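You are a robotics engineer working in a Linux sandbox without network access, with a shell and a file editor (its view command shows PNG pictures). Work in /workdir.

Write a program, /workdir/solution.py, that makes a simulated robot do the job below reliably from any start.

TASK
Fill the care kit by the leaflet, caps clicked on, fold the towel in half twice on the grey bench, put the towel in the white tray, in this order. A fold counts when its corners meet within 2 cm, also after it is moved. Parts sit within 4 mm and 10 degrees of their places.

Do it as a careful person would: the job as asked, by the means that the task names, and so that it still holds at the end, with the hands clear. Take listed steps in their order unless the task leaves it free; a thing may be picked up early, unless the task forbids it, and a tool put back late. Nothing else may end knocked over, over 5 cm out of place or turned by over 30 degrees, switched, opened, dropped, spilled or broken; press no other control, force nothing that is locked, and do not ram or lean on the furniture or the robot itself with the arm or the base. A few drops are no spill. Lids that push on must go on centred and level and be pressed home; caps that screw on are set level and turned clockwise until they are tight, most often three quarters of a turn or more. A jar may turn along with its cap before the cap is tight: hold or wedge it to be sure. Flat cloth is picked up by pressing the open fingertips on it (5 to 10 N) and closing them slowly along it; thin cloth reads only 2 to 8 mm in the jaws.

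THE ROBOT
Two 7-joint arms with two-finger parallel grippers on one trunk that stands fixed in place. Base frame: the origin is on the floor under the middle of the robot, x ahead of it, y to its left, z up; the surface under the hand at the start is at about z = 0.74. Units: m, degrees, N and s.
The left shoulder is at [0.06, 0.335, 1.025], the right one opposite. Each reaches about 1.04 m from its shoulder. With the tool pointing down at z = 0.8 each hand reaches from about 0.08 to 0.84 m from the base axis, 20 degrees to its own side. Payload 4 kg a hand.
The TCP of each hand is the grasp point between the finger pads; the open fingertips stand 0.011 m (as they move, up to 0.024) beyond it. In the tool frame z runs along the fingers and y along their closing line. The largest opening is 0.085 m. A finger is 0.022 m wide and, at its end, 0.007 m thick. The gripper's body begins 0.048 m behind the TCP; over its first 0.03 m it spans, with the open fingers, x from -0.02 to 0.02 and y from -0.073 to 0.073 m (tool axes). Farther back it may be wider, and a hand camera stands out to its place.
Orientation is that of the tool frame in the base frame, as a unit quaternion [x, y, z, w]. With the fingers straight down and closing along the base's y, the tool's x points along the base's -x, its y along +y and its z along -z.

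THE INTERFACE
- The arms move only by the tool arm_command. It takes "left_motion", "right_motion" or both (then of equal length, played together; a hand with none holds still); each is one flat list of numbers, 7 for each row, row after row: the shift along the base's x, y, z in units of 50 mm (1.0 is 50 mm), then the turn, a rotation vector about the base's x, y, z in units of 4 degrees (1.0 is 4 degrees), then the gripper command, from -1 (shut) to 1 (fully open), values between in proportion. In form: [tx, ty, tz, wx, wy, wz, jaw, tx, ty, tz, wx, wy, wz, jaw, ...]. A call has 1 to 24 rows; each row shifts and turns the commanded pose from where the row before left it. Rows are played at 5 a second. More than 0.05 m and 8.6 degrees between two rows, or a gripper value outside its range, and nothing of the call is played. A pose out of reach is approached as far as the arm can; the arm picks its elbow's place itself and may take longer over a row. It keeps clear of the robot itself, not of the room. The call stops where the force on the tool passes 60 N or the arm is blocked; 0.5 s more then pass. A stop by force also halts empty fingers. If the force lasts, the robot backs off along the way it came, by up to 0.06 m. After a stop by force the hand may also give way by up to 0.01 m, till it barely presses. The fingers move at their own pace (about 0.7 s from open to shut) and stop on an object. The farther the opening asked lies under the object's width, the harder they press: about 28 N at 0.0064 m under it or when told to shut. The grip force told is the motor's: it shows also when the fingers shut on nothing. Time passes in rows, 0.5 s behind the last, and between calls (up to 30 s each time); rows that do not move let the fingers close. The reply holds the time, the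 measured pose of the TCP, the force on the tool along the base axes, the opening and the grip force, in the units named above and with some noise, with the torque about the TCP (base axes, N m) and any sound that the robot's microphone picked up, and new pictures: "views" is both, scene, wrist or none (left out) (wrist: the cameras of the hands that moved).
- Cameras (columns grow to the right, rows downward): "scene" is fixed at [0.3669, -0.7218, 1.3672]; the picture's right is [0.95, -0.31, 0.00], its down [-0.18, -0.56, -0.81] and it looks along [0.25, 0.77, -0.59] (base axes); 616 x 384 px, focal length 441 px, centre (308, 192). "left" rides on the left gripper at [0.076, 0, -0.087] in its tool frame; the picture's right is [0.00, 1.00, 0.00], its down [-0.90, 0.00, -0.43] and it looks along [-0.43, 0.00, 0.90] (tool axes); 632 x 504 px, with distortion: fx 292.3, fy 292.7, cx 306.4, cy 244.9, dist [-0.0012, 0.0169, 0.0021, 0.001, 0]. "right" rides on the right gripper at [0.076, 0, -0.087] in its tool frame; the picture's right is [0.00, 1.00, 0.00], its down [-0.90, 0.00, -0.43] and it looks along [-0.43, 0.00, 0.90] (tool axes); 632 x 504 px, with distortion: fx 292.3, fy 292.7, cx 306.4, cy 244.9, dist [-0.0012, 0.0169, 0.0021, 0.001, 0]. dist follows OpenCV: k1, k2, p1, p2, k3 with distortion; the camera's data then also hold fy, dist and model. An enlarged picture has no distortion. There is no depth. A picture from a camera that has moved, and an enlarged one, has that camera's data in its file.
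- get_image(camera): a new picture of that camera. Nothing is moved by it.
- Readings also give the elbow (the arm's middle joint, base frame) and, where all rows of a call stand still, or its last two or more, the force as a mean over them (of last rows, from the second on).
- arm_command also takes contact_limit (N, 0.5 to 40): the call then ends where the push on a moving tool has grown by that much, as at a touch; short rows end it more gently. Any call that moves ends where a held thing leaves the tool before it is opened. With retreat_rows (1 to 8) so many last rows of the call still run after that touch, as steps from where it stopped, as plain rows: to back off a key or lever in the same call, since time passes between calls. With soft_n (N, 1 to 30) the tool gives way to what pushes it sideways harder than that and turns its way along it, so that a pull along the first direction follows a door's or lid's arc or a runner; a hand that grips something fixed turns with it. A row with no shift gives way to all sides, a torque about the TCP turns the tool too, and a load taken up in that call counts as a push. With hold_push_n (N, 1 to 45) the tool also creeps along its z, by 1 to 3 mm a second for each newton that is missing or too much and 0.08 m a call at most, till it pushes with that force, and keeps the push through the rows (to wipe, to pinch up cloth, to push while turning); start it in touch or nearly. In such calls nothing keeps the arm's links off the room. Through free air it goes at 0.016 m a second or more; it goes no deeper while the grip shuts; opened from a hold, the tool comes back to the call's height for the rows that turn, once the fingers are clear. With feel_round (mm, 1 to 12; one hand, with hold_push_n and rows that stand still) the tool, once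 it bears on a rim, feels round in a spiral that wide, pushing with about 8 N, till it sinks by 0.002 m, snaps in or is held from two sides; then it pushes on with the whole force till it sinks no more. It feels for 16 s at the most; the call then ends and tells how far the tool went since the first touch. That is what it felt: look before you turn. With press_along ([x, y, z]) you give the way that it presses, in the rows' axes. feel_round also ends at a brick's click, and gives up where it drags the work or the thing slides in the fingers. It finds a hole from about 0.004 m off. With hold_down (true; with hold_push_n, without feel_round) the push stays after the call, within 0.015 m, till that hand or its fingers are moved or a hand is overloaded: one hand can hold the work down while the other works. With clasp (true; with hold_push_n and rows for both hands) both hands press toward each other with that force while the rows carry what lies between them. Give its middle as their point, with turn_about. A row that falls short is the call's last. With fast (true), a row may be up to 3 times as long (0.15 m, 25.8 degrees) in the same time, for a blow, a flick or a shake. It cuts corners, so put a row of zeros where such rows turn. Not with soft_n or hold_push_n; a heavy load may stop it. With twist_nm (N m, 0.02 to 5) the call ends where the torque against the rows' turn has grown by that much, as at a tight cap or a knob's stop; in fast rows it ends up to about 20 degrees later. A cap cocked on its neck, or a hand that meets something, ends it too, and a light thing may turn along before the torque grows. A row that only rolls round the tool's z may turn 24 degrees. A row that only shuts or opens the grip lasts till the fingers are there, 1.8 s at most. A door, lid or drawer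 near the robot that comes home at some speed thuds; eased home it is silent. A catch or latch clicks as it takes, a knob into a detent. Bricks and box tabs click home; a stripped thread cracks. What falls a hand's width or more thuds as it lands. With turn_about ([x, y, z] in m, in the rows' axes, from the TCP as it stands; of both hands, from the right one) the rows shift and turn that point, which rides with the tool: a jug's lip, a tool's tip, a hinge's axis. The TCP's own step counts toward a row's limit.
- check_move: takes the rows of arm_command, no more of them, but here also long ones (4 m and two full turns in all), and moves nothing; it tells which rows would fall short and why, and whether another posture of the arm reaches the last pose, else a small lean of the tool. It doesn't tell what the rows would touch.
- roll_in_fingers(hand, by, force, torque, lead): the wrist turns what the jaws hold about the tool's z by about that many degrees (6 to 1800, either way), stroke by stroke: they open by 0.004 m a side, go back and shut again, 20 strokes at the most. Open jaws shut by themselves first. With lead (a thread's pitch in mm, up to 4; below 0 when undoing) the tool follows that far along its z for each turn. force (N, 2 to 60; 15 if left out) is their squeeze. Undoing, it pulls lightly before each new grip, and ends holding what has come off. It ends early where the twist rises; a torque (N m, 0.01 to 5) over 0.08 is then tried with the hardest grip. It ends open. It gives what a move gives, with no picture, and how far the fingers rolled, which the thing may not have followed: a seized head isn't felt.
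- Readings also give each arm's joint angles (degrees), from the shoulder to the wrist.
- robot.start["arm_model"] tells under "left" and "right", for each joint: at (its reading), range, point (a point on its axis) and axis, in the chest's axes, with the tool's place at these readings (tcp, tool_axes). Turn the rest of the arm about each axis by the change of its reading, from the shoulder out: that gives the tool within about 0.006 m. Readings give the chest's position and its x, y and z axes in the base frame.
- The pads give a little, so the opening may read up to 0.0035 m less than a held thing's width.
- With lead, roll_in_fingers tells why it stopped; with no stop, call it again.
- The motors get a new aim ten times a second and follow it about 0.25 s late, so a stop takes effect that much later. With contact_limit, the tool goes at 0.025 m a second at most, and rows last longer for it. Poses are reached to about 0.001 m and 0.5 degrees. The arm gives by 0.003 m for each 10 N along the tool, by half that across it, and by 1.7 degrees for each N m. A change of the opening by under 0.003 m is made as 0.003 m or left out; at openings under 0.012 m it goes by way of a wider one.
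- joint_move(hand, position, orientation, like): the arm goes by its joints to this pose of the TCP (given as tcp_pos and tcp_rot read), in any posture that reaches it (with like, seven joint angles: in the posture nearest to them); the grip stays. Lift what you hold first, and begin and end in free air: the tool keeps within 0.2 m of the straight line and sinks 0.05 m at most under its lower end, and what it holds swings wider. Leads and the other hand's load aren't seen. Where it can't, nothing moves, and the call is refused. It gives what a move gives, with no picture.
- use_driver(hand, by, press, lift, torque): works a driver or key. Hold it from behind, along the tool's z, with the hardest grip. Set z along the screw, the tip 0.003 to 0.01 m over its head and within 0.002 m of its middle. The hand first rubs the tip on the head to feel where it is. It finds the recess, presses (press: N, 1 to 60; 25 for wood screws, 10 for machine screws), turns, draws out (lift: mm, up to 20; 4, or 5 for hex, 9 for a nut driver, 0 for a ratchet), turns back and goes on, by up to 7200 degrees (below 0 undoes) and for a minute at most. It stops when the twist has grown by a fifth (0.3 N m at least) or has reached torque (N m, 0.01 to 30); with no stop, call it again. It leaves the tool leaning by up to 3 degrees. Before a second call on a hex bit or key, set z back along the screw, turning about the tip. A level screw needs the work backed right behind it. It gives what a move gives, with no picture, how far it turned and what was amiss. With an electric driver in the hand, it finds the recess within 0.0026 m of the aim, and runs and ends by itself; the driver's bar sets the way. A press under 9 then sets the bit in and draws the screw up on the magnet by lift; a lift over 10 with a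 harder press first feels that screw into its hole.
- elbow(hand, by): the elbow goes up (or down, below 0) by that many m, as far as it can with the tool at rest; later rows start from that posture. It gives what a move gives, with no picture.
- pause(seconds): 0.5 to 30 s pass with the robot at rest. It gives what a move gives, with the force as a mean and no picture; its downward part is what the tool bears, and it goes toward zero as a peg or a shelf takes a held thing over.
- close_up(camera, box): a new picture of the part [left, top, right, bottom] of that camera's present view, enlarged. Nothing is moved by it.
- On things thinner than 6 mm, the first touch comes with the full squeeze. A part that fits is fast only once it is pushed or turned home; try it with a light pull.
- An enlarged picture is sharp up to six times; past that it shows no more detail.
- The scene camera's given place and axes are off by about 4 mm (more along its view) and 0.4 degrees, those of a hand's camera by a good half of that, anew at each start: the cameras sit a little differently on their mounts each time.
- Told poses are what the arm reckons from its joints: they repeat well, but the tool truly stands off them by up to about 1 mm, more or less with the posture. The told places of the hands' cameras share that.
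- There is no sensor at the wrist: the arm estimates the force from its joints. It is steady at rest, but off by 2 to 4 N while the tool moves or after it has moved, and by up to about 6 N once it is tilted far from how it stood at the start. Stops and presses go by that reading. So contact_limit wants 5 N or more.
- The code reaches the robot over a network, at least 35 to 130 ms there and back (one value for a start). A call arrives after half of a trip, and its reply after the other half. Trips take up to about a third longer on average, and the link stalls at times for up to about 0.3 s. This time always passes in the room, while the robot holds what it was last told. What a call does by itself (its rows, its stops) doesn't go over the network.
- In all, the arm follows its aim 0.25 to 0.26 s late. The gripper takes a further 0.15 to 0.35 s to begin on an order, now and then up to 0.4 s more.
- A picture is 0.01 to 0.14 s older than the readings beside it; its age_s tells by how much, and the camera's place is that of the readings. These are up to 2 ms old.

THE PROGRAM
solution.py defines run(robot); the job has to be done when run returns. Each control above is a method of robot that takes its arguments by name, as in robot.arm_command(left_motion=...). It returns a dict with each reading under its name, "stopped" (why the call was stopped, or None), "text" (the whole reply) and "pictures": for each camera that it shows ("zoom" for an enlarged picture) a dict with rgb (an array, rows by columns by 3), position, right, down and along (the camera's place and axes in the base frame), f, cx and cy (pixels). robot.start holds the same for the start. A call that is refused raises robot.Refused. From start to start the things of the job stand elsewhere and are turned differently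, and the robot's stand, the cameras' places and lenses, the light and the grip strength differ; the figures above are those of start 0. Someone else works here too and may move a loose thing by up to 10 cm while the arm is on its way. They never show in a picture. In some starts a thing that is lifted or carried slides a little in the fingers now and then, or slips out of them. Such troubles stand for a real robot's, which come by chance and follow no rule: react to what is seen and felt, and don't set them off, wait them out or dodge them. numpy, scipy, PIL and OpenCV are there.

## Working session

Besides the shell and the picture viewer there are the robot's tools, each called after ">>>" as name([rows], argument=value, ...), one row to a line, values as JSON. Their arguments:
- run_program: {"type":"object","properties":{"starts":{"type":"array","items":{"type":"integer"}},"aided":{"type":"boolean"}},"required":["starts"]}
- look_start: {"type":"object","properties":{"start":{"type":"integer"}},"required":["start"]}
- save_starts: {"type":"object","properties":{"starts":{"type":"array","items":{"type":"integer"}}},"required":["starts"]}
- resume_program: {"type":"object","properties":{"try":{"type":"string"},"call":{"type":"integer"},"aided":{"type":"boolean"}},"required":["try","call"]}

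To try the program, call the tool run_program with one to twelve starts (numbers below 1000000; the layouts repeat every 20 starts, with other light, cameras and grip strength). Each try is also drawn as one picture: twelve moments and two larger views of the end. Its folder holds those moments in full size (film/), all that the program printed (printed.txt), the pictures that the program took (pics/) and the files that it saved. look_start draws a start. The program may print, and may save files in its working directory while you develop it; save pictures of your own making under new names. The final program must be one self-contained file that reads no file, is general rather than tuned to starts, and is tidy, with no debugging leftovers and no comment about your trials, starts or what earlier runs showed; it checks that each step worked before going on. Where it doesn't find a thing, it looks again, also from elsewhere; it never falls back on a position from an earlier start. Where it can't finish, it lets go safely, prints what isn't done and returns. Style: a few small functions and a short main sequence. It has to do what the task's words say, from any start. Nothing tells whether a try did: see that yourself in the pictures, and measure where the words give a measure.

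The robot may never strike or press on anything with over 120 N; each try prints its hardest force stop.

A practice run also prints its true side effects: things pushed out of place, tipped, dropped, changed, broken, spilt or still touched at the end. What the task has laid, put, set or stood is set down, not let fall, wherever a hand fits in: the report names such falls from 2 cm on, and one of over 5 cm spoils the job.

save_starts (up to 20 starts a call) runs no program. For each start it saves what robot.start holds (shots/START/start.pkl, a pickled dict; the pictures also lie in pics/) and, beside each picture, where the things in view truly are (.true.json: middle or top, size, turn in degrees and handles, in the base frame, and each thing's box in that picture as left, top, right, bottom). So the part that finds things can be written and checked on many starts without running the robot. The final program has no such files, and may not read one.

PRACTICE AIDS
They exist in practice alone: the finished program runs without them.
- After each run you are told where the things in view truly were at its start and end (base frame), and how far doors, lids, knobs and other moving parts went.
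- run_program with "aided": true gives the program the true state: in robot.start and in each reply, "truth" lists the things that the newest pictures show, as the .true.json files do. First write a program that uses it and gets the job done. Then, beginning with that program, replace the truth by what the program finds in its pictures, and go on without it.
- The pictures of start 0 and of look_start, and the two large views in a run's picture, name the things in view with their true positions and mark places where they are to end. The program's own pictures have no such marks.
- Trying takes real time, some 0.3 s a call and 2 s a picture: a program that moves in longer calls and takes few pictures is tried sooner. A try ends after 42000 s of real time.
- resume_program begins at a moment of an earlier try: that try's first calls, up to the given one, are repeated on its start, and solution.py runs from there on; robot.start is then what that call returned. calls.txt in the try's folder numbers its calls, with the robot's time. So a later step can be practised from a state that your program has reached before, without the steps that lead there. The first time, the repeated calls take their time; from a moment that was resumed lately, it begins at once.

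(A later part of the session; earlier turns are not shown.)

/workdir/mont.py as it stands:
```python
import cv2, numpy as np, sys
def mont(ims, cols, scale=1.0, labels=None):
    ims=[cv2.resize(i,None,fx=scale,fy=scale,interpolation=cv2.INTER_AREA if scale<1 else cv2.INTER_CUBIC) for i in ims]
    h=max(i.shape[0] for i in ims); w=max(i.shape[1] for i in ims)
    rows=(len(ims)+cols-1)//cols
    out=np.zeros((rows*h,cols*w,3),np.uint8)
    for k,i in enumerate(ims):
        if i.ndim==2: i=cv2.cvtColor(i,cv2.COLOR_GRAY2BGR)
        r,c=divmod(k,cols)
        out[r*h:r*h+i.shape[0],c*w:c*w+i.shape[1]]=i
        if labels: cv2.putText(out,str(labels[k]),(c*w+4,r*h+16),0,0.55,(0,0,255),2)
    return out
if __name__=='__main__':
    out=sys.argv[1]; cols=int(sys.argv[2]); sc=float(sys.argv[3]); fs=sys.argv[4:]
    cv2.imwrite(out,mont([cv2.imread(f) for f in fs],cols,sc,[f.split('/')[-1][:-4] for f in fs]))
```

>>> run_program(starts=[21,22,23,25,26,27,30,31], aided=true)

```text
start 21: the program ran to its end; ended at 225 s after 114 calls; force stops 0; side effects: none; picture: runs/014_start21/film.png
truly, at the start (base frame, m): white tray middle [0.536, -0.372, 0.751], turned 1.0 degrees; lens mist bottle middle [0.596, -0.367, 0.781], turned 1.0 degrees; black dust blower middle [0.482, -0.37, 0.79], turned 1.0 degrees; anti-fog dropper middle [0.477, -0.431, 0.774], turned 1.0 degrees; seal grease pot middle [0.537, -0.43, 0.761], turned 1.0 degrees; purple lens brush middle [0.597, -0.429, 0.773], turned 1.0 degrees; yellow swab tube middle [0.543, -0.368, 0.775], turned 1.0 degrees; blue mist cap middle [0.471, -0.487, 0.756], turned 0.0 degrees; green dropper cap middle [0.605, -0.485, 0.754], turned 0.0 degrees; orange grease lid middle [0.518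, -0.486, 0.749], turned 0.0 degrees; purple brush cap middle [0.565, -0.486, 0.757], turned 0.0 degrees; towel middle [0.494, 0.056, 0.768], its own corners [[0.596, 0.022, 0.742], [0.56, 0.118, 0.741], [0.413, 0.06, 0.742], [0.461, -0.016, 0.741]], 29% lying open; grey bench top [0.648, -0.286, 0.74], turned 90.0 degrees; white tray top [0.536, -0.427, 0.744], turned 1.0 degrees; care kit leaflet middle [0.771, -0.203, 0.873], turned -91.0 degrees
truly, at the end (base frame, m): white tray middle [0.536, -0.372, 0.751], turned 0.0 degrees; lens mist bottle middle [0.471, -0.248, 0.783], turned 0.0 degrees; black dust blower middle [0.536, -0.247, 0.792], turned 1.0 degrees; anti-fog dropper middle [0.6, -0.247, 0.776], turned 1.0 degrees; seal grease pot middle [0.471, -0.301, 0.763], turned -2.0 degrees; purple lens brush middle [0.536, -0.303, 0.775], turned 3.0 degrees; yellow swab tube middle [0.599, -0.301, 0.777], turned 0.0 degrees; blue mist cap middle [0.471, -0.248, 0.812], turned 0.0 degrees; green dropper cap middle [0.6, -0.247, 0.8], turned -7.0 degrees; orange grease lid middle [0.471, -0.301, 0.78], turned -1.0 degrees; purple brush cap middle [0.536, -0.303, 0.795], turned 1.0 degrees; towel middle [0.494, 0.056, 0.768], its own corners [[0.596, 0.022, 0.742], [0.56, 0.118, 0.741], [0.413, 0.06, 0.742], [0.461, -0.016, 0.741]], 29% lying open; grey bench top [0.648, -0.286, 0.74], turned 90.0 degrees; white tray top [0.537, -0.427, 0.744], turned 0.0 degrees; care kit leaflet middle [0.771, -0.203, 0.873], turned -91.0 degrees

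start 22: the program ran to its end; ended at 292 s after 135 calls; force stops 0; side effects: ck spray cap is still touched; picture: runs/014_start22/film.png
truly, at the start (base frame, m): white tray middle [0.555, -0.325, 0.751], turned 172.0 degrees; lens mist bottle middle [0.495, -0.321, 0.781], turned 172.0 degrees; black dust blower middle [0.608, -0.335, 0.79], turned 172.0 degrees; anti-fog dropper middle [0.622, -0.276, 0.774], turned 172.0 degrees; seal grease pot middle [0.563, -0.268, 0.761], turned 172.0 degrees; purple lens brush middle [0.503, -0.26, 0.773], turned 172.0 degrees; yellow swab tube middle [0.547, -0.328, 0.775], turned 172.0 degrees; blue mist cap middle [0.635, -0.221, 0.756], turned 172.0 degrees; green dropper cap middle [0.503, -0.203, 0.754], turned 172.0 degrees; orange grease lid middle [0.589, -0.215, 0.749], turned 172.0 degrees; purple brush cap middle [0.542, -0.209, 0.757], turned 172.0 degrees; towel middle [0.534, 0.06, 0.769], its own corners [[0.62, -0.006, 0.744], [0.615, 0.103, 0.741], [0.46, 0.092, 0.742], [0.479, 0.002, 0.741]], 28% lying open; grey bench top [0.698, -0.336, 0.74], turned 90.0 degrees; white tray top [0.562, -0.271, 0.744], turned 172.0 degrees; care kit leaflet middle [0.823, -0.236, 0.873], turned -90.0 degrees
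truly, at the end (base frame, m): white tray middle [0.55, -0.325, 0.751], turned 172.0 degrees; lens mist bottle middle [0.598, -0.457, 0.783], turned -176.0 degrees; black dust blower middle [0.533, -0.447, 0.792], turned 173.0 degrees; anti-fog dropper middle [0.469, -0.438, 0.776], turned 171.0 degrees; seal grease pot middle [0.605, -0.404, 0.763], turned 175.0 degrees; purple lens brush middle [0.541, -0.392, 0.775], turned 174.0 degrees; yellow swab tube middle [0.476, -0.386, 0.777], turned 174.0 degrees; blue mist cap middle [0.598, -0.457, 0.812], turned 175.0 degrees; green dropper cap middle [0.469, -0.438, 0.8], turned 172.0 degrees; orange grease lid middle [0.605, -0.404, 0.78], turned 171.0 degrees; purple brush cap middle [0.541, -0.392, 0.795], turned 172.0 degrees; towel middle [0.534, 0.06, 0.769], its own corners [[0.62, -0.006, 0.744], [0.615, 0.103, 0.741], [0.46, 0.092, 0.742], [0.479, 0.002, 0.741]], 28% lying open; grey bench top [0.698, -0.336, 0.74], turned 90.0 degrees; white tray top [0.558, -0.271, 0.744], turned 172.0 degrees; care kit leaflet middle [0.823, -0.236, 0.873], turned -90.0 degrees; teal t-shirt middle [0.708, -0.856, 0.772], its own corners (two of the hem, then the upper outer ends) [[0.693, -0.77, 0.742], [0.712, -0.847, 0.741], [0.609, -0.904, 0.741], [0.782, -0.799, 0.741]], the middle of its top edge [0.68, -0.945, 0.742], 21% lying open

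start 23: the program ran to its end; ended at 250 s after 121 calls; force stops 0; side effects: none; picture: runs/014_start23/film.png
truly, at the start (base frame, m): white tray middle [0.532, -0.418, 0.751], turned -14.0 degrees; lens mist bottle middle [0.591, -0.428, 0.781], turned -14.0 degrees; black dust blower middle [0.48, -0.403, 0.79], turned -14.0 degrees; anti-fog dropper middle [0.46, -0.46, 0.774], turned -14.0 degrees; seal grease pot middle [0.518, -0.474, 0.761], turned -14.0 degrees; purple lens brush middle [0.577, -0.488, 0.773], turned -14.0 degrees; yellow swab tube middle [0.54, -0.416, 0.775], turned -14.0 degrees; blue mist cap middle [0.441, -0.513, 0.756], turned -14.0 degrees; green dropper cap middle [0.571, -0.545, 0.754], turned -14.0 degrees; orange grease lid middle [0.487, -0.524, 0.749], turned -14.0 degrees; purple brush cap middle [0.532, -0.535, 0.757], turned -14.0 degrees; towel middle [0.608, 0.063, 0.767], its own corners [[0.701, 0.018, 0.741], [0.673, 0.116, 0.741], [0.528, 0.081, 0.741], [0.565, -0.004, 0.741]], 29% lying open; grey bench top [0.748, -0.336, 0.74], turned 90.0 degrees; white tray top [0.519, -0.471, 0.744], turned -14.0 degrees
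truly, at the end (base frame, m): white tray middle [0.532, -0.418, 0.751], turned -14.0 degrees; lens mist bottle middle [0.499, -0.283, 0.783], turned 6.0 degrees; black dust blower middle [0.563, -0.298, 0.792], turned -14.0 degrees; anti-fog dropper middle [0.625, -0.312, 0.776], turned -15.0 degrees; seal grease pot middle [0.488, -0.334, 0.763], turned -14.0 degrees; purple lens brush middle [0.549, -0.352, 0.775], turned -14.0 degrees; yellow swab tube middle [0.611, -0.364, 0.777], turned -14.0 degrees; blue mist cap middle [0.499, -0.283, 0.812], turned -14.0 degrees; green dropper cap middle [0.625, -0.312, 0.8], turned -14.0 degrees; orange grease lid middle [0.488, -0.334, 0.78], turned -15.0 degrees; purple brush cap middle [0.549, -0.352, 0.795], turned -13.0 degrees; towel middle [0.608, 0.063, 0.767], its own corners [[0.701, 0.018, 0.741], [0.673, 0.116, 0.741], [0.528, 0.081, 0.741], [0.565, -0.004, 0.741]], 29% lying open; grey bench top [0.748, -0.336, 0.74], turned 90.0 degrees; white tray top [0.519, -0.471, 0.744], turned -14.0 degrees; care kit leaflet middle [0.872, -0.231, 0.873], turned -77.0 degrees

start 25: the program ran to its end; ended at 242 s after 123 calls; force stops 0; side effects: ck spray cap is still touched; picture: runs/014_start25/film.png
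truly, at the start (base frame, m): white tray middle [0.418, -0.404, 0.751], turned 83.0 degrees; lens mist bottle middle [0.421, -0.344, 0.781], turned 83.0 degrees; black dust blower middle [0.41, -0.458, 0.79], turned 83.0 degrees; anti-fog dropper middle [0.469, -0.471, 0.774], turned 83.0 degrees; seal grease pot middle [0.476, -0.411, 0.761], turned 83.0 degrees; purple lens brush middle [0.483, -0.352, 0.773], turned 83.0 degrees; yellow swab tube middle [0.415, -0.397, 0.775], turned 83.0 degrees; blue mist cap middle [0.524, -0.483, 0.756], turned 83.0 degrees; green dropper cap middle [0.54, -0.35, 0.754], turned 83.0 degrees; orange grease lid middle [0.529, -0.437, 0.749], turned 83.0 degrees; purple brush cap middle [0.535, -0.39, 0.757], turned 83.0 degrees; towel middle [0.478, 0.033, 0.767], its own corners [[0.577, -0.004, 0.742], [0.542, 0.095, 0.741], [0.397, 0.036, 0.742], [0.442, -0.038, 0.741]], 28% lying open; grey bench top [0.598, -0.336, 0.74], turned 90.0 degrees; white tray top [0.473, -0.411, 0.744], turned 83.0 degrees; care kit leaflet middle [0.724, -0.221, 0.873], turned -96.0 degrees
truly, at the end (base frame, m): white tray middle [0.419, -0.404, 0.751], turned 83.0 degrees; lens mist bottle middle [0.288, -0.453, 0.783], turned 84.0 degrees; black dust blower middle [0.296, -0.39, 0.792], turned 85.0 degrees; anti-fog dropper middle [0.303, -0.326, 0.776], turned 83.0 degrees; seal grease pot middle [0.341, -0.458, 0.763], turned 85.0 degrees; purple lens brush middle [0.352, -0.396, 0.775], turned 85.0 degrees; yellow swab tube middle [0.356, -0.332, 0.777], turned 83.0 degrees; blue mist cap middle [0.288, -0.453, 0.812], turned 83.0 degrees; green dropper cap middle [0.303, -0.326, 0.8], turned 81.0 degrees; orange grease lid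 middle [0.341, -0.458, 0.78], turned 80.0 degrees; purple brush cap middle [0.352, -0.396, 0.795], turned 82.0 degrees; towel middle [0.478, 0.033, 0.767], its own corners [[0.577, -0.004, 0.742], [0.542, 0.095, 0.741], [0.397, 0.036, 0.742], [0.442, -0.038, 0.741]], 28% lying open; grey bench top [0.598, -0.336, 0.74], turned 90.0 degrees; white tray top [0.473, -0.411, 0.744], turned 83.0 degrees; care kit leaflet middle [0.724, -0.221, 0.873], turned -96.0 degrees

start 26: the program ran to its end; ended at 245 s after 116 calls; force stops 0; side effects: none; picture: runs/014_start26/film.png
truly, at the start (base frame, m): white tray middle [0.565, -0.218, 0.751], turned -14.0 degrees; lens mist bottle middle [0.624, -0.229, 0.781], turned -14.0 degrees; black dust blower middle [0.513, -0.203, 0.79], turned -14.0 degrees; anti-fog dropper middle [0.493, -0.259, 0.774], turned -14.0 degrees; seal grease pot middle [0.551, -0.274, 0.761], turned -14.0 degrees; purple lens brush middle [0.609, -0.289, 0.773], turned -14.0 degrees; yellow swab tube middle [0.573, -0.216, 0.775], turned -14.0 degrees; blue mist cap middle [0.473, -0.312, 0.756], turned -14.0 degrees; green dropper cap middle [0.603, -0.345, 0.754], turned -14.0 degrees; orange grease lid middle [0.519, -0.324, 0.749], turned -14.0 degrees; purple brush cap middle [0.564, -0.335, 0.757], turned -14.0 degrees; towel middle [0.511, 0.222, 0.769], its own corners [[0.609, 0.171, 0.744], [0.582, 0.27, 0.741], [0.433, 0.236, 0.742], [0.469, 0.169, 0.741]], 29% lying open; grey bench top [0.748, -0.186, 0.74], turned 90.0 degrees; white tray top [0.552, -0.271, 0.744], turned -14.0 degrees
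truly, at the end (base frame, m): white tray middle [0.565, -0.218, 0.751], turned -14.0 degrees; lens mist bottle middle [0.533, -0.083, 0.783], turned -14.0 degrees; black dust blower middle [0.596, -0.099, 0.792], turned -15.0 degrees; anti-fog dropper middle [0.658, -0.114, 0.776], turned -17.0 degrees; seal grease pot middle [0.521, -0.134, 0.763], turned -14.0 degrees; purple lens brush middle [0.581, -0.151, 0.775], turned 2.0 degrees; yellow swab tube middle [0.643, -0.167, 0.777], turned -14.0 degrees; blue mist cap middle [0.533, -0.083, 0.812], turned -14.0 degrees; green dropper cap middle [0.658, -0.114, 0.8], turned -9.0 degrees; orange grease lid middle [0.521, -0.134, 0.78], turned -13.0 degrees; purple brush cap middle [0.581, -0.151, 0.795], turned -14.0 degrees; towel middle [0.511, 0.222, 0.769], its own corners [[0.609, 0.171, 0.744], [0.582, 0.27, 0.741], [0.433, 0.236, 0.742], [0.469, 0.169, 0.741]], 29% lying open; grey bench top [0.748, -0.186, 0.74], turned 90.0 degrees; white tray top [0.551, -0.272, 0.744], turned -14.0 degrees; care kit leaflet middle [0.868, -0.064, 0.873], turned -91.0 degrees

start 27: the program ran to its end; ended at 224 s after 114 calls; force stops 0; side effects: ck spray cap is still touched; picture: runs/014_start27/film.png
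truly, at the start (base frame, m): white tray middle [0.628, -0.425, 0.751], turned 75.0 degrees; lens mist bottle middle [0.639, -0.366, 0.781], turned 75.0 degrees; black dust blower middle [0.612, -0.477, 0.79], turned 75.0 degrees; anti-fog dropper middle [0.669, -0.498, 0.774], turned 75.0 degrees; seal grease pot middle [0.684, -0.44, 0.761], turned 75.0 degrees; purple lens brush middle [0.699, -0.382, 0.773], turned 75.0 degrees; yellow swab tube middle [0.626, -0.417, 0.775], turned 75.0 degrees; blue mist cap middle [0.722, -0.518, 0.756], turned 75.0 degrees; green dropper cap middle [0.755, -0.388, 0.754], turned 75.0 degrees; orange grease lid middle [0.734, -0.472, 0.749], turned 75.0 degrees; purple brush cap middle [0.745, -0.427, 0.757], turned 75.0 degrees; towel middle [0.546, 0.017, 0.77], its own corners [[0.637, -0.042, 0.745], [0.622, 0.064, 0.741], [0.468, 0.039, 0.742], [0.494, -0.046, 0.741]], 28% lying open; grey bench top [0.798, -0.386, 0.74], turned 90.0 degrees; white tray top [0.681, -0.439, 0.744], turned 75.0 degrees
truly, at the end (base frame, m): white tray middle [0.628, -0.425, 0.751], turned 75.0 degrees; lens mist bottle middle [0.493, -0.456, 0.783], turned 75.0 degrees; black dust blower middle [0.509, -0.394, 0.792], turned 75.0 degrees; anti-fog dropper middle [0.524, -0.332, 0.776], turned 80.0 degrees; seal grease pot middle [0.543, -0.47, 0.763], turned 75.0 degrees; purple lens brush middle [0.562, -0.408, 0.775], turned 75.0 degrees; yellow swab tube middle [0.576, -0.346, 0.777], turned 75.0 degrees; blue mist cap middle [0.494, -0.456, 0.813], turned 75.0 degrees; green dropper cap middle [0.524, -0.332, 0.8], turned 74.0 degrees; orange grease lid middle [0.543, -0.47, 0.78], turned 74.0 degrees; purple brush cap middle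 [0.562, -0.408, 0.795], turned 75.0 degrees; towel middle [0.546, 0.017, 0.77], its own corners [[0.637, -0.042, 0.745], [0.622, 0.064, 0.741], [0.468, 0.039, 0.742], [0.494, -0.046, 0.741]], 28% lying open; grey bench top [0.798, -0.386, 0.74], turned 90.0 degrees; white tray top [0.681, -0.439, 0.744], turned 75.0 degrees

start 30: the program ran to its end; ended at 103 s after 35 calls; force stops 0; side effects: ck blower on the floor; picture: runs/014_start30/film.png
truly, at the start (base frame, m): white tray middle [0.36, -0.478, 0.751], turned 17.0 degrees; lens mist bottle middle [0.416, -0.457, 0.781], turned 17.0 degrees; black dust blower middle [0.308, -0.492, 0.79], turned 17.0 degrees; anti-fog dropper middle [0.32, -0.551, 0.774], turned 17.0 degrees; seal grease pot middle [0.377, -0.533, 0.761], turned 17.0 degrees; purple lens brush middle [0.434, -0.516, 0.773], turned 17.0 degrees; yellow swab tube middle [0.366, -0.472, 0.775], turned 17.0 degrees; blue mist cap middle [0.33, -0.606, 0.756], turned 17.0 degrees; green dropper cap middle [0.458, -0.567, 0.754], turned 17.0 degrees; orange grease lid middle [0.375, -0.593, 0.749], turned 17.0 degrees; purple brush cap middle [0.42, -0.579, 0.757], turned 17.0 degrees; towel middle [0.396, -0.045, 0.769], its own corners [[0.502, -0.066, 0.744], [0.443, 0.029, 0.741], [0.315, -0.055, 0.741], [0.375, -0.122, 0.741]], 28% lying open; grey bench top [0.598, -0.386, 0.74], turned 90.0 degrees; white tray top [0.376, -0.531, 0.744], turned 17.0 degrees; care kit leaflet middle [0.721, -0.254, 0.873], turned -98.0 degrees; teal t-shirt middle [0.607, -0.906, 0.772], its own corners (two of the hem, then the upper outer ends) [[0.593, -0.821, 0.742], [0.611, -0.898, 0.741], [0.509, -0.954, 0.741],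 [0.681, -0.849, 0.741]], the middle of its top edge [0.579, -0.996, 0.742], 21% lying open
truly, at the end (base frame, m): white tray middle [0.36, -0.478, 0.751], turned 17.0 degrees; lens mist bottle middle [0.416, -0.457, 0.781], turned 17.0 degrees; anti-fog dropper middle [0.385, -0.342, 0.776], turned 17.0 degrees; seal grease pot middle [0.377, -0.533, 0.761], turned 17.0 degrees; purple lens brush middle [0.434, -0.516, 0.773], turned 17.0 degrees; yellow swab tube middle [0.366, -0.472, 0.775], turned 17.0 degrees; blue mist cap middle [0.33, -0.606, 0.756], turned 17.0 degrees; green dropper cap middle [0.458, -0.567, 0.754], turned 17.0 degrees; orange grease lid middle [0.375, -0.593, 0.749], turned 17.0 degrees; purple brush cap middle [0.42, -0.579, 0.757], turned 17.0 degrees; towel middle [0.396, -0.045, 0.769], its own corners [[0.502, -0.066, 0.744], [0.443, 0.029, 0.741], [0.315, -0.055, 0.741], [0.375, -0.122, 0.741]], 28% lying open; grey bench top [0.598, -0.386, 0.74], turned 90.0 degrees; white tray top [0.376, -0.531, 0.744], turned 17.0 degrees; care kit leaflet middle [0.721, -0.254, 0.873], turned -98.0 degrees
failed the blower is not in its place

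start 31: the program ran to its end; ended at 213 s after 107 calls; force stops 0; side effects: none; picture: runs/014_start31/film.png
truly, at the start (base frame, m): white tray middle [0.417, -0.382, 0.751], turned 165.0 degrees; lens mist bottle middle [0.358, -0.371, 0.781], turned 165.0 degrees; black dust blower middle [0.469, -0.398, 0.79], turned 165.0 degrees; anti-fog dropper middle [0.49, -0.342, 0.774], turned 165.0 degrees; seal grease pot middle [0.432, -0.326, 0.761], turned 165.0 degrees; purple lens brush middle [0.374, -0.311, 0.773], turned 165.0 degrees; yellow swab tube middle [0.409, -0.384, 0.775], turned 165.0 degrees; blue mist cap middle [0.51, -0.289, 0.756], turned 165.0 degrees; green dropper cap middle [0.381, -0.255, 0.754], turned 165.0 degrees; orange grease lid middle [0.465, -0.277, 0.749], turned 165.0 degrees; purple brush cap middle [0.419, -0.265, 0.757], turned 165.0 degrees; towel middle [0.366, 0.024, 0.766], its own corners [[0.445, -0.044, 0.741], [0.458, 0.054, 0.741], [0.29, 0.058, 0.741], [0.308, -0.03, 0.741]], 28% lying open; grey bench top [0.598, -0.386, 0.74], turned 90.0 degrees; white tray top [0.431, -0.329, 0.744], turned 165.0 degrees; care kit leaflet middle [0.726, -0.322, 0.873], turned -86.0 degrees; teal t-shirt middle [0.607, -0.906, 0.772], its own corners (two of the hem, then the upper outer ends) [[0.593, -0.821, 0.742], [0.611, -0.898, 0.741], [0.509, -0.954, 0.741], [0.681, -0.849, 0.741]], the middle of its top edge [0.579, -0.996, 0.742], 21% lying open
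truly, at the end (base frame, m): white tray middle [0.417, -0.383, 0.751], turned 165.0 degrees; lens mist bottle middle [0.447, -0.519, 0.783], turned 165.0 degrees; black dust blower middle [0.385, -0.502, 0.792], turned 168.0 degrees; anti-fog dropper middle [0.322, -0.486, 0.776], turned 166.0 degrees; seal grease pot middle [0.459, -0.467, 0.763], turned 165.0 degrees; purple lens brush middle [0.398, -0.448, 0.775], turned 164.0 degrees; yellow swab tube middle [0.338, -0.435, 0.777], turned 165.0 degrees; blue mist cap middle [0.447, -0.519, 0.812], turned 165.0 degrees; green dropper cap middle [0.322, -0.486, 0.8], turned 166.0 degrees; orange grease lid middle [0.459, -0.467, 0.78], turned 165.0 degrees; purple brush cap middle [0.398, -0.448, 0.795], turned 164.0 degrees; towel middle [0.366, 0.024, 0.766], its own corners [[0.445, -0.044, 0.741], [0.458, 0.054, 0.741], [0.29, 0.058, 0.741], [0.308, -0.03, 0.741]], 28% lying open; grey bench top [0.598, -0.386, 0.74], turned 90.0 degrees; white tray top [0.431, -0.329, 0.744], turned 165.0 degrees; care kit leaflet middle [0.726, -0.322, 0.873], turned -86.0 degrees
```

```bash
cd /workdir; for s in 21 22 23 25 26 27 30 31; do echo == $s; grep -E "MOVED|SLID|!!|survey|felt|FAIL|DONE|thud" runs/014_start$s/log.txt | cut -c1-170; grep -E "slid" runs/014_start$s/log.txt | awk '{printf "%.1f ",$2*1000}'; echo -n " | above "; grep -E "above" runs/014_start$s/log.txt | awk '{printf "%.1f ",$2*1000}'; echo; done; echo; sed -n '/^blower/,+14p' runs/014_start30/log.txt | head -16 | cut -c1-170
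```

```text
== 21
survey [ 0.535  -0.371   0.8601] [ 0.2  1.2 -0.3  0.4  2.9 -4.9] 0.95
  SLID purple lens brush [ 0.0012 -0.0008 -0.0406] [ 0.0013  0.     -0.0162] 0 147.1
  SLID purple brush cap [ 0.0027 -0.0012 -0.0366] [ 0.0015  0.     -0.0195] 1 157.4
  SLID seal grease pot [ 0.002  -0.001  -0.0365] [ 0.0023 -0.0024 -0.0255] 0 175.2
  SLID anti-fog dropper [ 0.0016 -0.0015 -0.0449] [ 0.001  -0.0011 -0.0163] 2 195.8
  SLID green dropper cap [ 0.0017 -0.0018 -0.0333] [ 0.0016 -0.0005 -0.0189] 1 203.8
KIT DONE 225.1
0.2 -1.6 0.7 -0.5 -0.4 -1.1 0.2 0.1 0.9 -0.0  | above -0.1 -0.2 0.2 0.2 -0.2 0.0 1.4 1.0 1.7 1.3 
== 22
survey [  0.5531  -0.3252 171.9739] [-0.9 -3.2 -2.8 -6.6  1.3  2.7] 0.94
  MOVED white tray [0.555, -0.325, 0.751] [0.551, -0.325, 0.751] 172.0 172.0 0 t 94.5 tcp [0.4761, -0.3853, 0.8024]
  MOVED lens mist bottle [0.6, -0.455, 0.783] [0.597, -0.455, 0.783] 173.0 173.0 0 t 94.5 tcp [0.4761, -0.3853, 0.8024]
  MOVED black dust blower [0.537, -0.447, 0.792] [0.533, -0.446, 0.792] 173.0 173.0 0 t 94.5 tcp [0.4761, -0.3853, 0.8024]
  MOVED anti-fog dropper [0.474, -0.438, 0.776] [0.47, -0.438, 0.776] 172.0 172.0 0 t 94.5 tcp [0.4761, -0.3853, 0.8024]
  MOVED seal grease pot [0.562, -0.267, 0.761] [0.559, -0.267, 0.761] 172.0 172.0 0 t 94.5 tcp [0.4761, -0.3853, 0.8024]
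  MOVED purple lens brush [0.503, -0.259, 0.773] [0.5, -0.259, 0.773] 172.0 172.0 0 t 94.5 tcp [0.4761, -0.3853, 0.8024]
  MOVED blue mist cap [0.635, -0.221, 0.756] [0.632, -0.221, 0.756] 172.0 172.0 0 t 94.5 tcp [0.4761, -0.3853, 0.8024]
  MOVED green dropper cap [0.503, -0.203, 0.754] [0.5, -0.202, 0.754] 172.0 172.0 0 t 94.5 tcp [0.4761, -0.3853, 0.8024]
  MOVED orange grease lid [0.589, -0.215, 0.749] [0.586, -0.215, 0.749] 172.0 172.0 0 t 94.5 tcp [0.4761, -0.3853, 0.8024]
  MOVED purple brush cap [0.542, -0.208, 0.757] [0.539, -0.208, 0.757] 172.0 172.0 0 t 94.5 tcp [0.4761, -0.3853, 0.8024]
!! stopped in row 3 (right hand): it sank and bears again, or is held from two sides; the commanded pose is now the measured one {'right': [0.482, -0.384, 0.816, 220.965,
!! ['t: 94.5', 'left_tcp_pos: [0.3745, 0.0351, 1.0228]', 'left_force: [-0.3, 1.0, -1.1]', 'left_mean force: [-0.34, 1.01, -1.03]', 'left_joint angles: [37.3, 18.4, -7.8, 
  felt t: 94.5
survey [  0.5491  -0.3245 171.5574] [-1.5 -3.4 -3.1 -6.5  3.   4.7] 0.92
  SLID yellow swab tube [-0.0005  0.0002 -0.0231] [-0.0001  0.0003 -0.0254] 0 119.1
  SLID seal grease pot [ 0.0012 -0.0004 -0.0255] [ 0.0009 -0.0004 -0.0257] 3 164.0
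  SLID purple lens brush [ 0.0026 -0.0021 -0.0412] [ 0.0012  0.0007 -0.0157] 0 187.7
!! stopped in row 3 (right hand): it sank and bears again, or is held from two sides; the commanded pose is now the measured one {'right': [0.536, -0.391, 0.823, 315.184,
!! ['t: 187.7', 'left_tcp_pos: [0.3745, 0.035, 1.0228]', 'left_force: [-0.2, 1.2, 1.1]', 'left_mean force: [-0.63, 1.24, 1.03]', 'left_joint angles: [37.2, 18.4, -7.9, 88
  felt t: 187.7
  SLID purple brush cap [ 0.002  -0.001  -0.0369] [ 0.001  -0.0017 -0.02  ] 1 197.0
  SLID seal grease pot [ 0.0013 -0.001  -0.0373] [ 0.0012 -0.0004 -0.0255] 0 213.7
  SLID orange grease lid [ 0.0026 -0.0012 -0.0429] [ 0.0014 -0.0008 -0.0189] 0 221.3
  SLID orange grease lid [ 0.0027 -0.0004 -0.0289] [ 0.0026 -0.0012 -0.0429] 0 224.4
  SLID green dropper cap [ 0.0037 -0.0001 -0.0179] [-0.0362  0.0059 -0.0226] 0 234.8
  SLID anti-fog dropper [ 0.0052 -0.0004 -0.0441] [-0.0003 -0.0003 -0.016 ] 3 242.1
!! fell short {'right': [0.59, -0.454, 0.84, 171.396, -0.334, 0.14, 0.017]}
!! ['t: 281.5', 'left_tcp_pos: [0.3743, 0.0351, 1.0229]', 'left_force: [0.3, -0.5, 0.8]', 'left_mean force: [0.35, -0.5, 0.8]', 'left_joint angles: [37.2, 18.4, -8.0, 88.
  felt t: 281.5
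  SLID lens mist bottle [ 0.0034 -0.0006 -0.0436] [ 0.0013  0.0002 -0.0122] 0 284.0
  SLID blue mist cap [ 0.0034 -0.0006 -0.0126] [ 0.0039  0.0001 -0.0186] 1 284.0
  MOVED lens mist bottle [0.595, -0.456, 0.783] [0.598, -0.457, 0.783] -176.0 -176.0 1 t 292.2 tcp [0.5973, -0.4562, 0.8479]
  SLID blue mist cap [ 0.0007 -0.0008 -0.0359] [ 0.0034 -0.0006 -0.0126] 1 292.2
KIT DONE 292.2
-0.2 -0.9 -1.2 0.8 -0.4 0.2 0.2 0.6 0.0 -0.8 -0.8  | above -0.1 0.2 -1.0 13.6 -2.2 -0.6 0.1 8.0 1.5 2.2 9.6 
== 23
survey [  0.5331  -0.4179 346.4609] [-1.5  0.8  6.2  0.6  1.6  2.5] 0.96
!! stopped in row 3 (right hand): it sank and bears again, or is held from two sides; the commanded pose is now the measured one {'right': [0.624, -0.313, 0.806, 266.759,
!! ['t: 36.3', 'left_tcp_pos: [0.3758, -0.0053, 1.0283]', 'left_force: [-0.8, -0.6, 0.9]', 'left_mean force: [-0.63, -0.75, 0.93]', 'left_joint angles: [41.8, 22.1, -7.0,
  felt t: 36.3
  SLID purple lens brush [-0.0003  0.0006 -0.0404] [-0.0003 -0.001  -0.0167] 0 148.1
  SLID purple brush cap [-0.0002  0.0002 -0.0373] [ 0.      0.0006 -0.0192] 2 158.2
  SLID seal grease pot [-0.0004 -0.001  -0.0369] [ 0.0001 -0.0002 -0.0253] 0 174.4
  SLID orange grease lid [-0.0006 -0.0014 -0.0421] [ 0.      0.0003 -0.019 ] 0 181.5
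  SLID orange grease lid [-0.0012 -0.0008 -0.0289] [-0.0006 -0.0014 -0.0421] 0 184.4
  SLID green dropper cap [-0.0007  0.0004 -0.0187] [ 0.0374 -0.0104 -0.0222] 1 193.6
  SLID anti-fog dropper [ 0.0001  0.0004 -0.0439] [-0.0004 -0.0007 -0.0166] 0 201.4
  SLID green dropper cap [ 0.0008  0.0008 -0.0343] [ 0.      0.0006 -0.019 ] 1 211.2
  MOVED lens mist bottle [0.499, -0.282, 0.783] [0.497, -0.284, 0.784] -13.0 5.0 4 t 245.5 tcp [0.4958, -0.2849, 0.8319]
!! fell short {'right': [0.5, -0.282, 0.838, 166.674, 0.061, -0.469, 0.017]}
!! ['t: 245.5', 'left_tcp_pos: [0.3757, -0.0052, 1.0284]', 'left_force: [0.1, 0.0, 0.6]', 'left_mean force: [0.16, 0.02, 0.47]', 'left_joint angles: [41.7, 22.2, -7.2, 82
  felt t: 245.5
KIT DONE 249.8
-0.4 0.7 0.3 -0.0 -1.0 -0.8 0.0 -0.6 -0.4 -0.1  | above 13.5 0.0 0.0 -0.3 0.0 0.1 1.2 1.0 1.2 8.7 
== 25
survey [ 2.252000e-01 -3.806000e-01  2.632842e+02] [-0.6 -3.3 -6.5 -0.9  2.6  0.1] 0.43
survey [ 0.4182 -0.4036 83.3616] [ 0.2 -3.7 -6.6 -2.   1.  -1.5] 0.95
  SLID purple lens brush [-0.003  -0.0026 -0.0385] [ 0.0011 -0.0004 -0.0157] 2 160.3
  SLID purple brush cap [-0.002  -0.0016 -0.0165] [-0.0014 -0.0012 -0.0166] 3 160.3
!! stopped in row 3 (right hand): it sank and bears again, or is held from two sides; the commanded pose is now the measured one {'right': [0.351, -0.392, 0.834, 221.474,
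!! ['t: 160.3', 'left_tcp_pos: [0.5384, -0.0727, 1.051]', 'left_force: [0.0, 1.2, -0.3]', 'left_mean force: [-0.05, 1.03, -0.15]', 'left_joint angles: [36.1, 49.7, -15.8,
  felt t: 160.3
  SLID seal grease pot [ 0.0012 -0.0026 -0.042 ] [-0.0015 -0.0008 -0.0246] 0 179.0
  SLID seal grease pot [ 0.0002  0.0001 -0.0354] [ 0.0012 -0.0026 -0.042 ] 0 181.0
  SLID orange grease lid [-0.0002 -0.0021 -0.0423] [-0.0008  0.0001 -0.0174] 0 186.6
  SLID orange grease lid [ 0.0003 -0.0018 -0.029 ] [-0.0002 -0.0021 -0.0423] 0 189.2
  SLID green dropper cap [-0.0003 -0.0002 -0.0188] [ 0.0049  0.0373 -0.0231] 0 197.4
  SLID anti-fog dropper [-0.0001 -0.0004 -0.0437] [ 0.      0.0004 -0.0161] 0 205.0
  SLID anti-fog dropper [-0.0003 -0.0012 -0.036 ] [-0.0001 -0.0004 -0.0437] 0 207.2
  SLID green dropper cap [-0.0003 -0.0002 -0.01  ] [-0.0001 -0.0004 -0.0187] 1 207.2
  SLID green dropper cap [-0.0009 -0.0001 -0.0338] [-0.0003 -0.0002 -0.01  ] 0 214.8
!! stopped in row 3 (right hand): it sank and bears again, or is held from two sides; the commanded pose is now the measured one {'right': [0.287, -0.452, 0.84, 262.458, 
!! ['t: 233.7', 'left_tcp_pos: [0.5385, -0.0727, 1.0509]', 'left_force: [1.0, 1.0, -0.4]', 'left_mean force: [1.13, 1.24, -0.37]', 'left_joint angles: [36.1, 49.7, -15.8,
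  felt t: 233.7
  SLID blue mist cap [-0.0007 -0.001  -0.036 ] [ 0.     -0.0008 -0.0181] 0 242.2
KIT DONE 242.2
-0.0 -0.9 0.1 -0.0 0.9 -0.5 -3.7 0.3 -0.6 -0.0  | above -0.4 -0.5 -0.1 -0.3 -0.5 -0.4 18.5 5.5 0.9 9.4 
== 26
survey [ 5.645000e-01 -2.182000e-01  3.458514e+02] [-0.3 -0.2  0.8 -3.1 -1.5 -0.7] 0.92
  SLID purple lens brush [ 0.0021  0.     -0.0409] [ 0.0006 -0.0001 -0.0169] 3 165.4
  felt t: 165.4
  SLID purple lens brush [ 0.0004  0.0006 -0.0389] [ 0.0021  0.     -0.0409] 1 167.5
  SLID purple brush cap [ 0.0004  0.0006 -0.0179] [ 0.0001  0.     -0.0199] 1 167.5
  SLID seal grease pot [ 0.0007 -0.0002 -0.0388] [ 0.0004 -0.0003 -0.025 ] 0 185.4
  SLID orange grease lid [ 0.0012  0.0002 -0.0434] [ 0.0002 -0.0002 -0.0201] 0 192.4
  SLID orange grease lid [ 0.0016  0.0007 -0.0289] [ 0.0012  0.0002 -0.0434] 0 195.4
  SLID anti-fog dropper [ 0.0002 -0.0001 -0.0442] [-0.0002  0.0015 -0.0157] 0 212.8
  SLID green dropper cap [ 0.0012  0.0005 -0.0167] [ 0.0002 -0.0001 -0.0192] 1 215.2
  MOVED anti-fog dropper [0.656, -0.114, 0.776] [0.659, -0.113, 0.776] -17.0 -17.0 3 t 223.6 tcp [0.6589, -0.1129, 0.8347]
  SLID green dropper cap [ 0.0011  0.0009 -0.0337] [ 0.0012  0.0005 -0.0167] 3 223.6
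KIT DONE 245.4
-0.4 0.2 -0.1 -0.2 -0.0 -0.4 -0.4 -0.1 0.2 -1.3  | above -0.3 0.0 -0.4 -0.2 0.3 0.0 7.2 1.3 1.5 1.4 
== 27
survey [ 0.6273 -0.4264 75.2352] [ 2.1 -0.2  0.4 -5.6  2.1  1.3] 0.96
  SLID purple lens brush [ 0.0011  0.0013 -0.0411] [-0.0001  0.0001 -0.0166] 0 146.0
  SLID seal grease pot [ 0.004   0.0027 -0.0427] [ 0.0007  0.0004 -0.0257] 0 165.3
  SLID orange grease lid [ 0.002   0.0017 -0.0207] [ 0.0021  0.0013 -0.021 ] 9 165.3
  SLID seal grease pot [ 0.0019  0.0022 -0.0359] [ 0.004   0.0027 -0.0427] 1 167.8
  SLID anti-fog dropper [ 0.0016  0.0022 -0.0447] [ 0.0007  0.0002 -0.0161] 0 186.9
  SLID green dropper cap [-0.0017  0.0027 -0.0335] [ 0.0015  0.0022 -0.018 ] 0 197.2
  SLID blue mist cap [ 0.0013  0.0016 -0.036 ] [ 0.001   0.0015 -0.0188] 2 224.4
KIT DONE 224.4
-0.0 0.4 0.2 -0.5 -0.0 -2.1 -0.0 -0.2 0.1 -0.0  | above 0.0 -0.1 0.1 -0.1 0.0 -0.1 1.6 5.2 1.3 1.5 
== 30
survey [ 0.361  -0.4774 16.0484] [ 0.8 -0.5  0.6 -2.  -9.9 13.7] 0.97
    ['heard: thud'] 44.7
  MOVED black dust blower [0.31, -0.492, 0.805] [0.106, -0.548, 0.358] 20.0 139.0 21 t 44.7 tcp [0.3078, -0.4883, 0.9033]
!! stopped in row 1 (right hand): the held thing left the tool; the commanded pose is now the measured one {'right': [0.324, -0.358, 0.904, 247.887, 0.0, 0.0, 0.035]}
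!! ['t: 44.7', 'left_tcp_pos: [0.5428, -0.0291, 1.0767]', 'left_force: [-1.4, -0.6, 0.8]', 'left_joint angles: [37.5, 44.0, 3.4, 35.1, -2.4, 100.9, 144.4]', 'right_tcp_po
    ['heard: thud, thud'] 46.7
  MOVED black dust blower [0.106, -0.548, 0.358] [-0.16, -0.949, 0.022] 139.0 164.0 84 t 46.7 tcp [0.326, -0.36, 0.8319]
  MOVED black dust blower [-0.16, -0.949, 0.022] [-0.201, -0.929, 0.022] 164.0 -35.0 84 t 47.9 tcp [0.326, -0.36, 0.8319]
survey [ 0.3611 -0.4773 16.8733] [-0.6 -0.1  0.6 -0.8 -2.4  2.5] 0.97
survey [ 0.3611 -0.4774 16.9611] [-0.8 -1.5  0.2 -4.3 -1.2  0.6] 0.97
survey [ 0.3612 -0.4779 28.3287] [ -22.1    0.7    1.6   -4.   114.9 -160.2] 0.97
survey [ 0.361  -0.4774 17.0481] [-0.6 -1.1  0.5 -3.6 -1.1 -0.7] 0.97
FAILED the blower is not in its place
-0.2 0.0  | above -0.2 
== 31
survey [  0.4165  -0.3835 164.1864] [-0.5 -2.  -0.7 -7.  -5.1 15.2] 0.94
  SLID purple brush cap [-0.0011  0.0012 -0.0172] [-0.0006  0.0011 -0.0197] 0 141.6
  SLID purple lens brush [-0.0006  0.0005 -0.0448] [ 0.0015  0.0004 -0.0158] 0 145.9
  SLID purple lens brush [-0.0003  0.0008 -0.0375] [-0.0006  0.0005 -0.0448] 0 148.3
  SLID seal grease pot [ 0.0014  0.0002 -0.0379] [-0.0001  0.0015 -0.0252] 0 165.9
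  SLID seal grease pot [ 0.0001  0.0002 -0.0362] [ 0.0014  0.0002 -0.0379] 1 167.7
  SLID anti-fog dropper [ 0.0019 -0.0001 -0.0442] [-0.0006  0.0011 -0.0163] 0 188.1
  SLID blue mist cap [ 0.0013 -0.0006 -0.0151] [ 0.0008  0.     -0.0186] 0 204.6
KIT DONE 213.1
-0.2 0.5 -0.0 0.3 -0.0 0.4 -2.0 -0.6 0.2 -3.7  | above -0.3 1.2 -0.2 0.2 0.1 -0.1 5.1 1.3 1.0 -2.2 

blower
  see blower 0.73 0.97
  see blower 0.63 0.94
    ['heard: thud'] 44.7
  MOVED black dust blower [0.31, -0.492, 0.805] [0.106, -0.548, 0.358] 20.0 139.0 21 t 44.7 tcp [0.3078, -0.4883, 0.9033]
!! stopped in row 1 (right hand): the held thing left the tool; the commanded pose is now the measured one {'right': [0.324, -0.358, 0.904, 247.887, 0.0, 0.0, 0.035]}
!! ['t: 44.7', 'left_tcp_pos: [0.5428, -0.0291, 1.0767]', 'left_force: [-1.4, -0.6, 0.8]', 'left_joint angles: [37.5, 44.0, 3.4, 35.1, -2.4, 100.9, 144.4]', 'right_tcp_po
  tray [ 2.6 -1.6  0. ] 0.87
    ['heard: thud, thud'] 46.7
  MOVED black dust blower [0.106, -0.548, 0.358] [-0.16, -0.949, 0.022] 139.0 164.0 84 t 46.7 tcp [0.326, -0.36, 0.8319]
  slid None
  MOVED black dust blower [-0.16, -0.949, 0.022] [-0.201, -0.929, 0.022] 164.0 -35.0 84 t 47.9 tcp [0.326, -0.36, 0.8319]
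  see blower 0.14 0.03
survey [ 0.3611 -0.4773 16.8733] [-0.6 -0.1  0.6 -0.8 -2.4  2.5] 0.97
  found orange lid [0.491, 0.051, 0.035]
blower
```

```bash
cd /workdir && sed -n 12,24p runs/014_start30/calls.txt; ls runs/014_start30/pics/*.png runs/014_start30/film | tr '\n' ' ' | sed 's#runs/014_start30/pics/##g'; grep -m1 "t: 44.7" runs/014_start30/log.txt | cut -c150-700;  python3 mont.py viz/a.png 3 0.8 $(ls runs/014_start30/pics/*right.png | sed -n 10,14p) runs/014_start30/film/$(ls runs/014_start30/film | sed -n 6p)
```

```text
12 33.9 s arm_command
13 35.4 s arm_command
14 37.1 s arm_command
15 38.3 s arm_command
16 41.0 s arm_command
17 42.5 s arm_command
18 44.1 s arm_command
19 44.7 s arm_command
20 46.7 s arm_command
21 47.9 s arm_command
22 49.2 s arm_command
23 51.1 s arm_command
24 52.4 s arm_command
000_left.png 000_right.png 000_scene.png 001_right.png 002_right.png 004_right.png 005_right.png 008_right.png 012_right.png 013_right.png 017_right.png 019_right.png 021_right.png 025_right.png 026_right.png 029_right.png 031_right.png 033_right.png 034_right.png 036_right.png 038_right.png 039_right.png 041_right.png 043_right.png 044_right.png 046_right.png 048_right.png 049_right.png  runs/014_start30/film: 00_0s.png 01_7s.png 02_25s.png 03_30s.png 04_41s.png 05_47s.png 06_60s.png 07_67s.png 08_82s.png 09_89s.png 10_103s.png 11_103s.png 44.4]', 'right_tcp_pos: [0.3078, -0.4883, 0.9033]', 'right_force: [1.2, 0.9, 0.6]', 'right_joint angles: [-42.4, 10.8, -10.9, 125.4, 2.8, 44.0, 97.5]', "right joints allow a turn about the tool's z of: [360.0, -160.0]", 'heard: thud', 'stopped in row 1 (right hand): the held thing left the tool; the commanded pose is now the measured one']
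```

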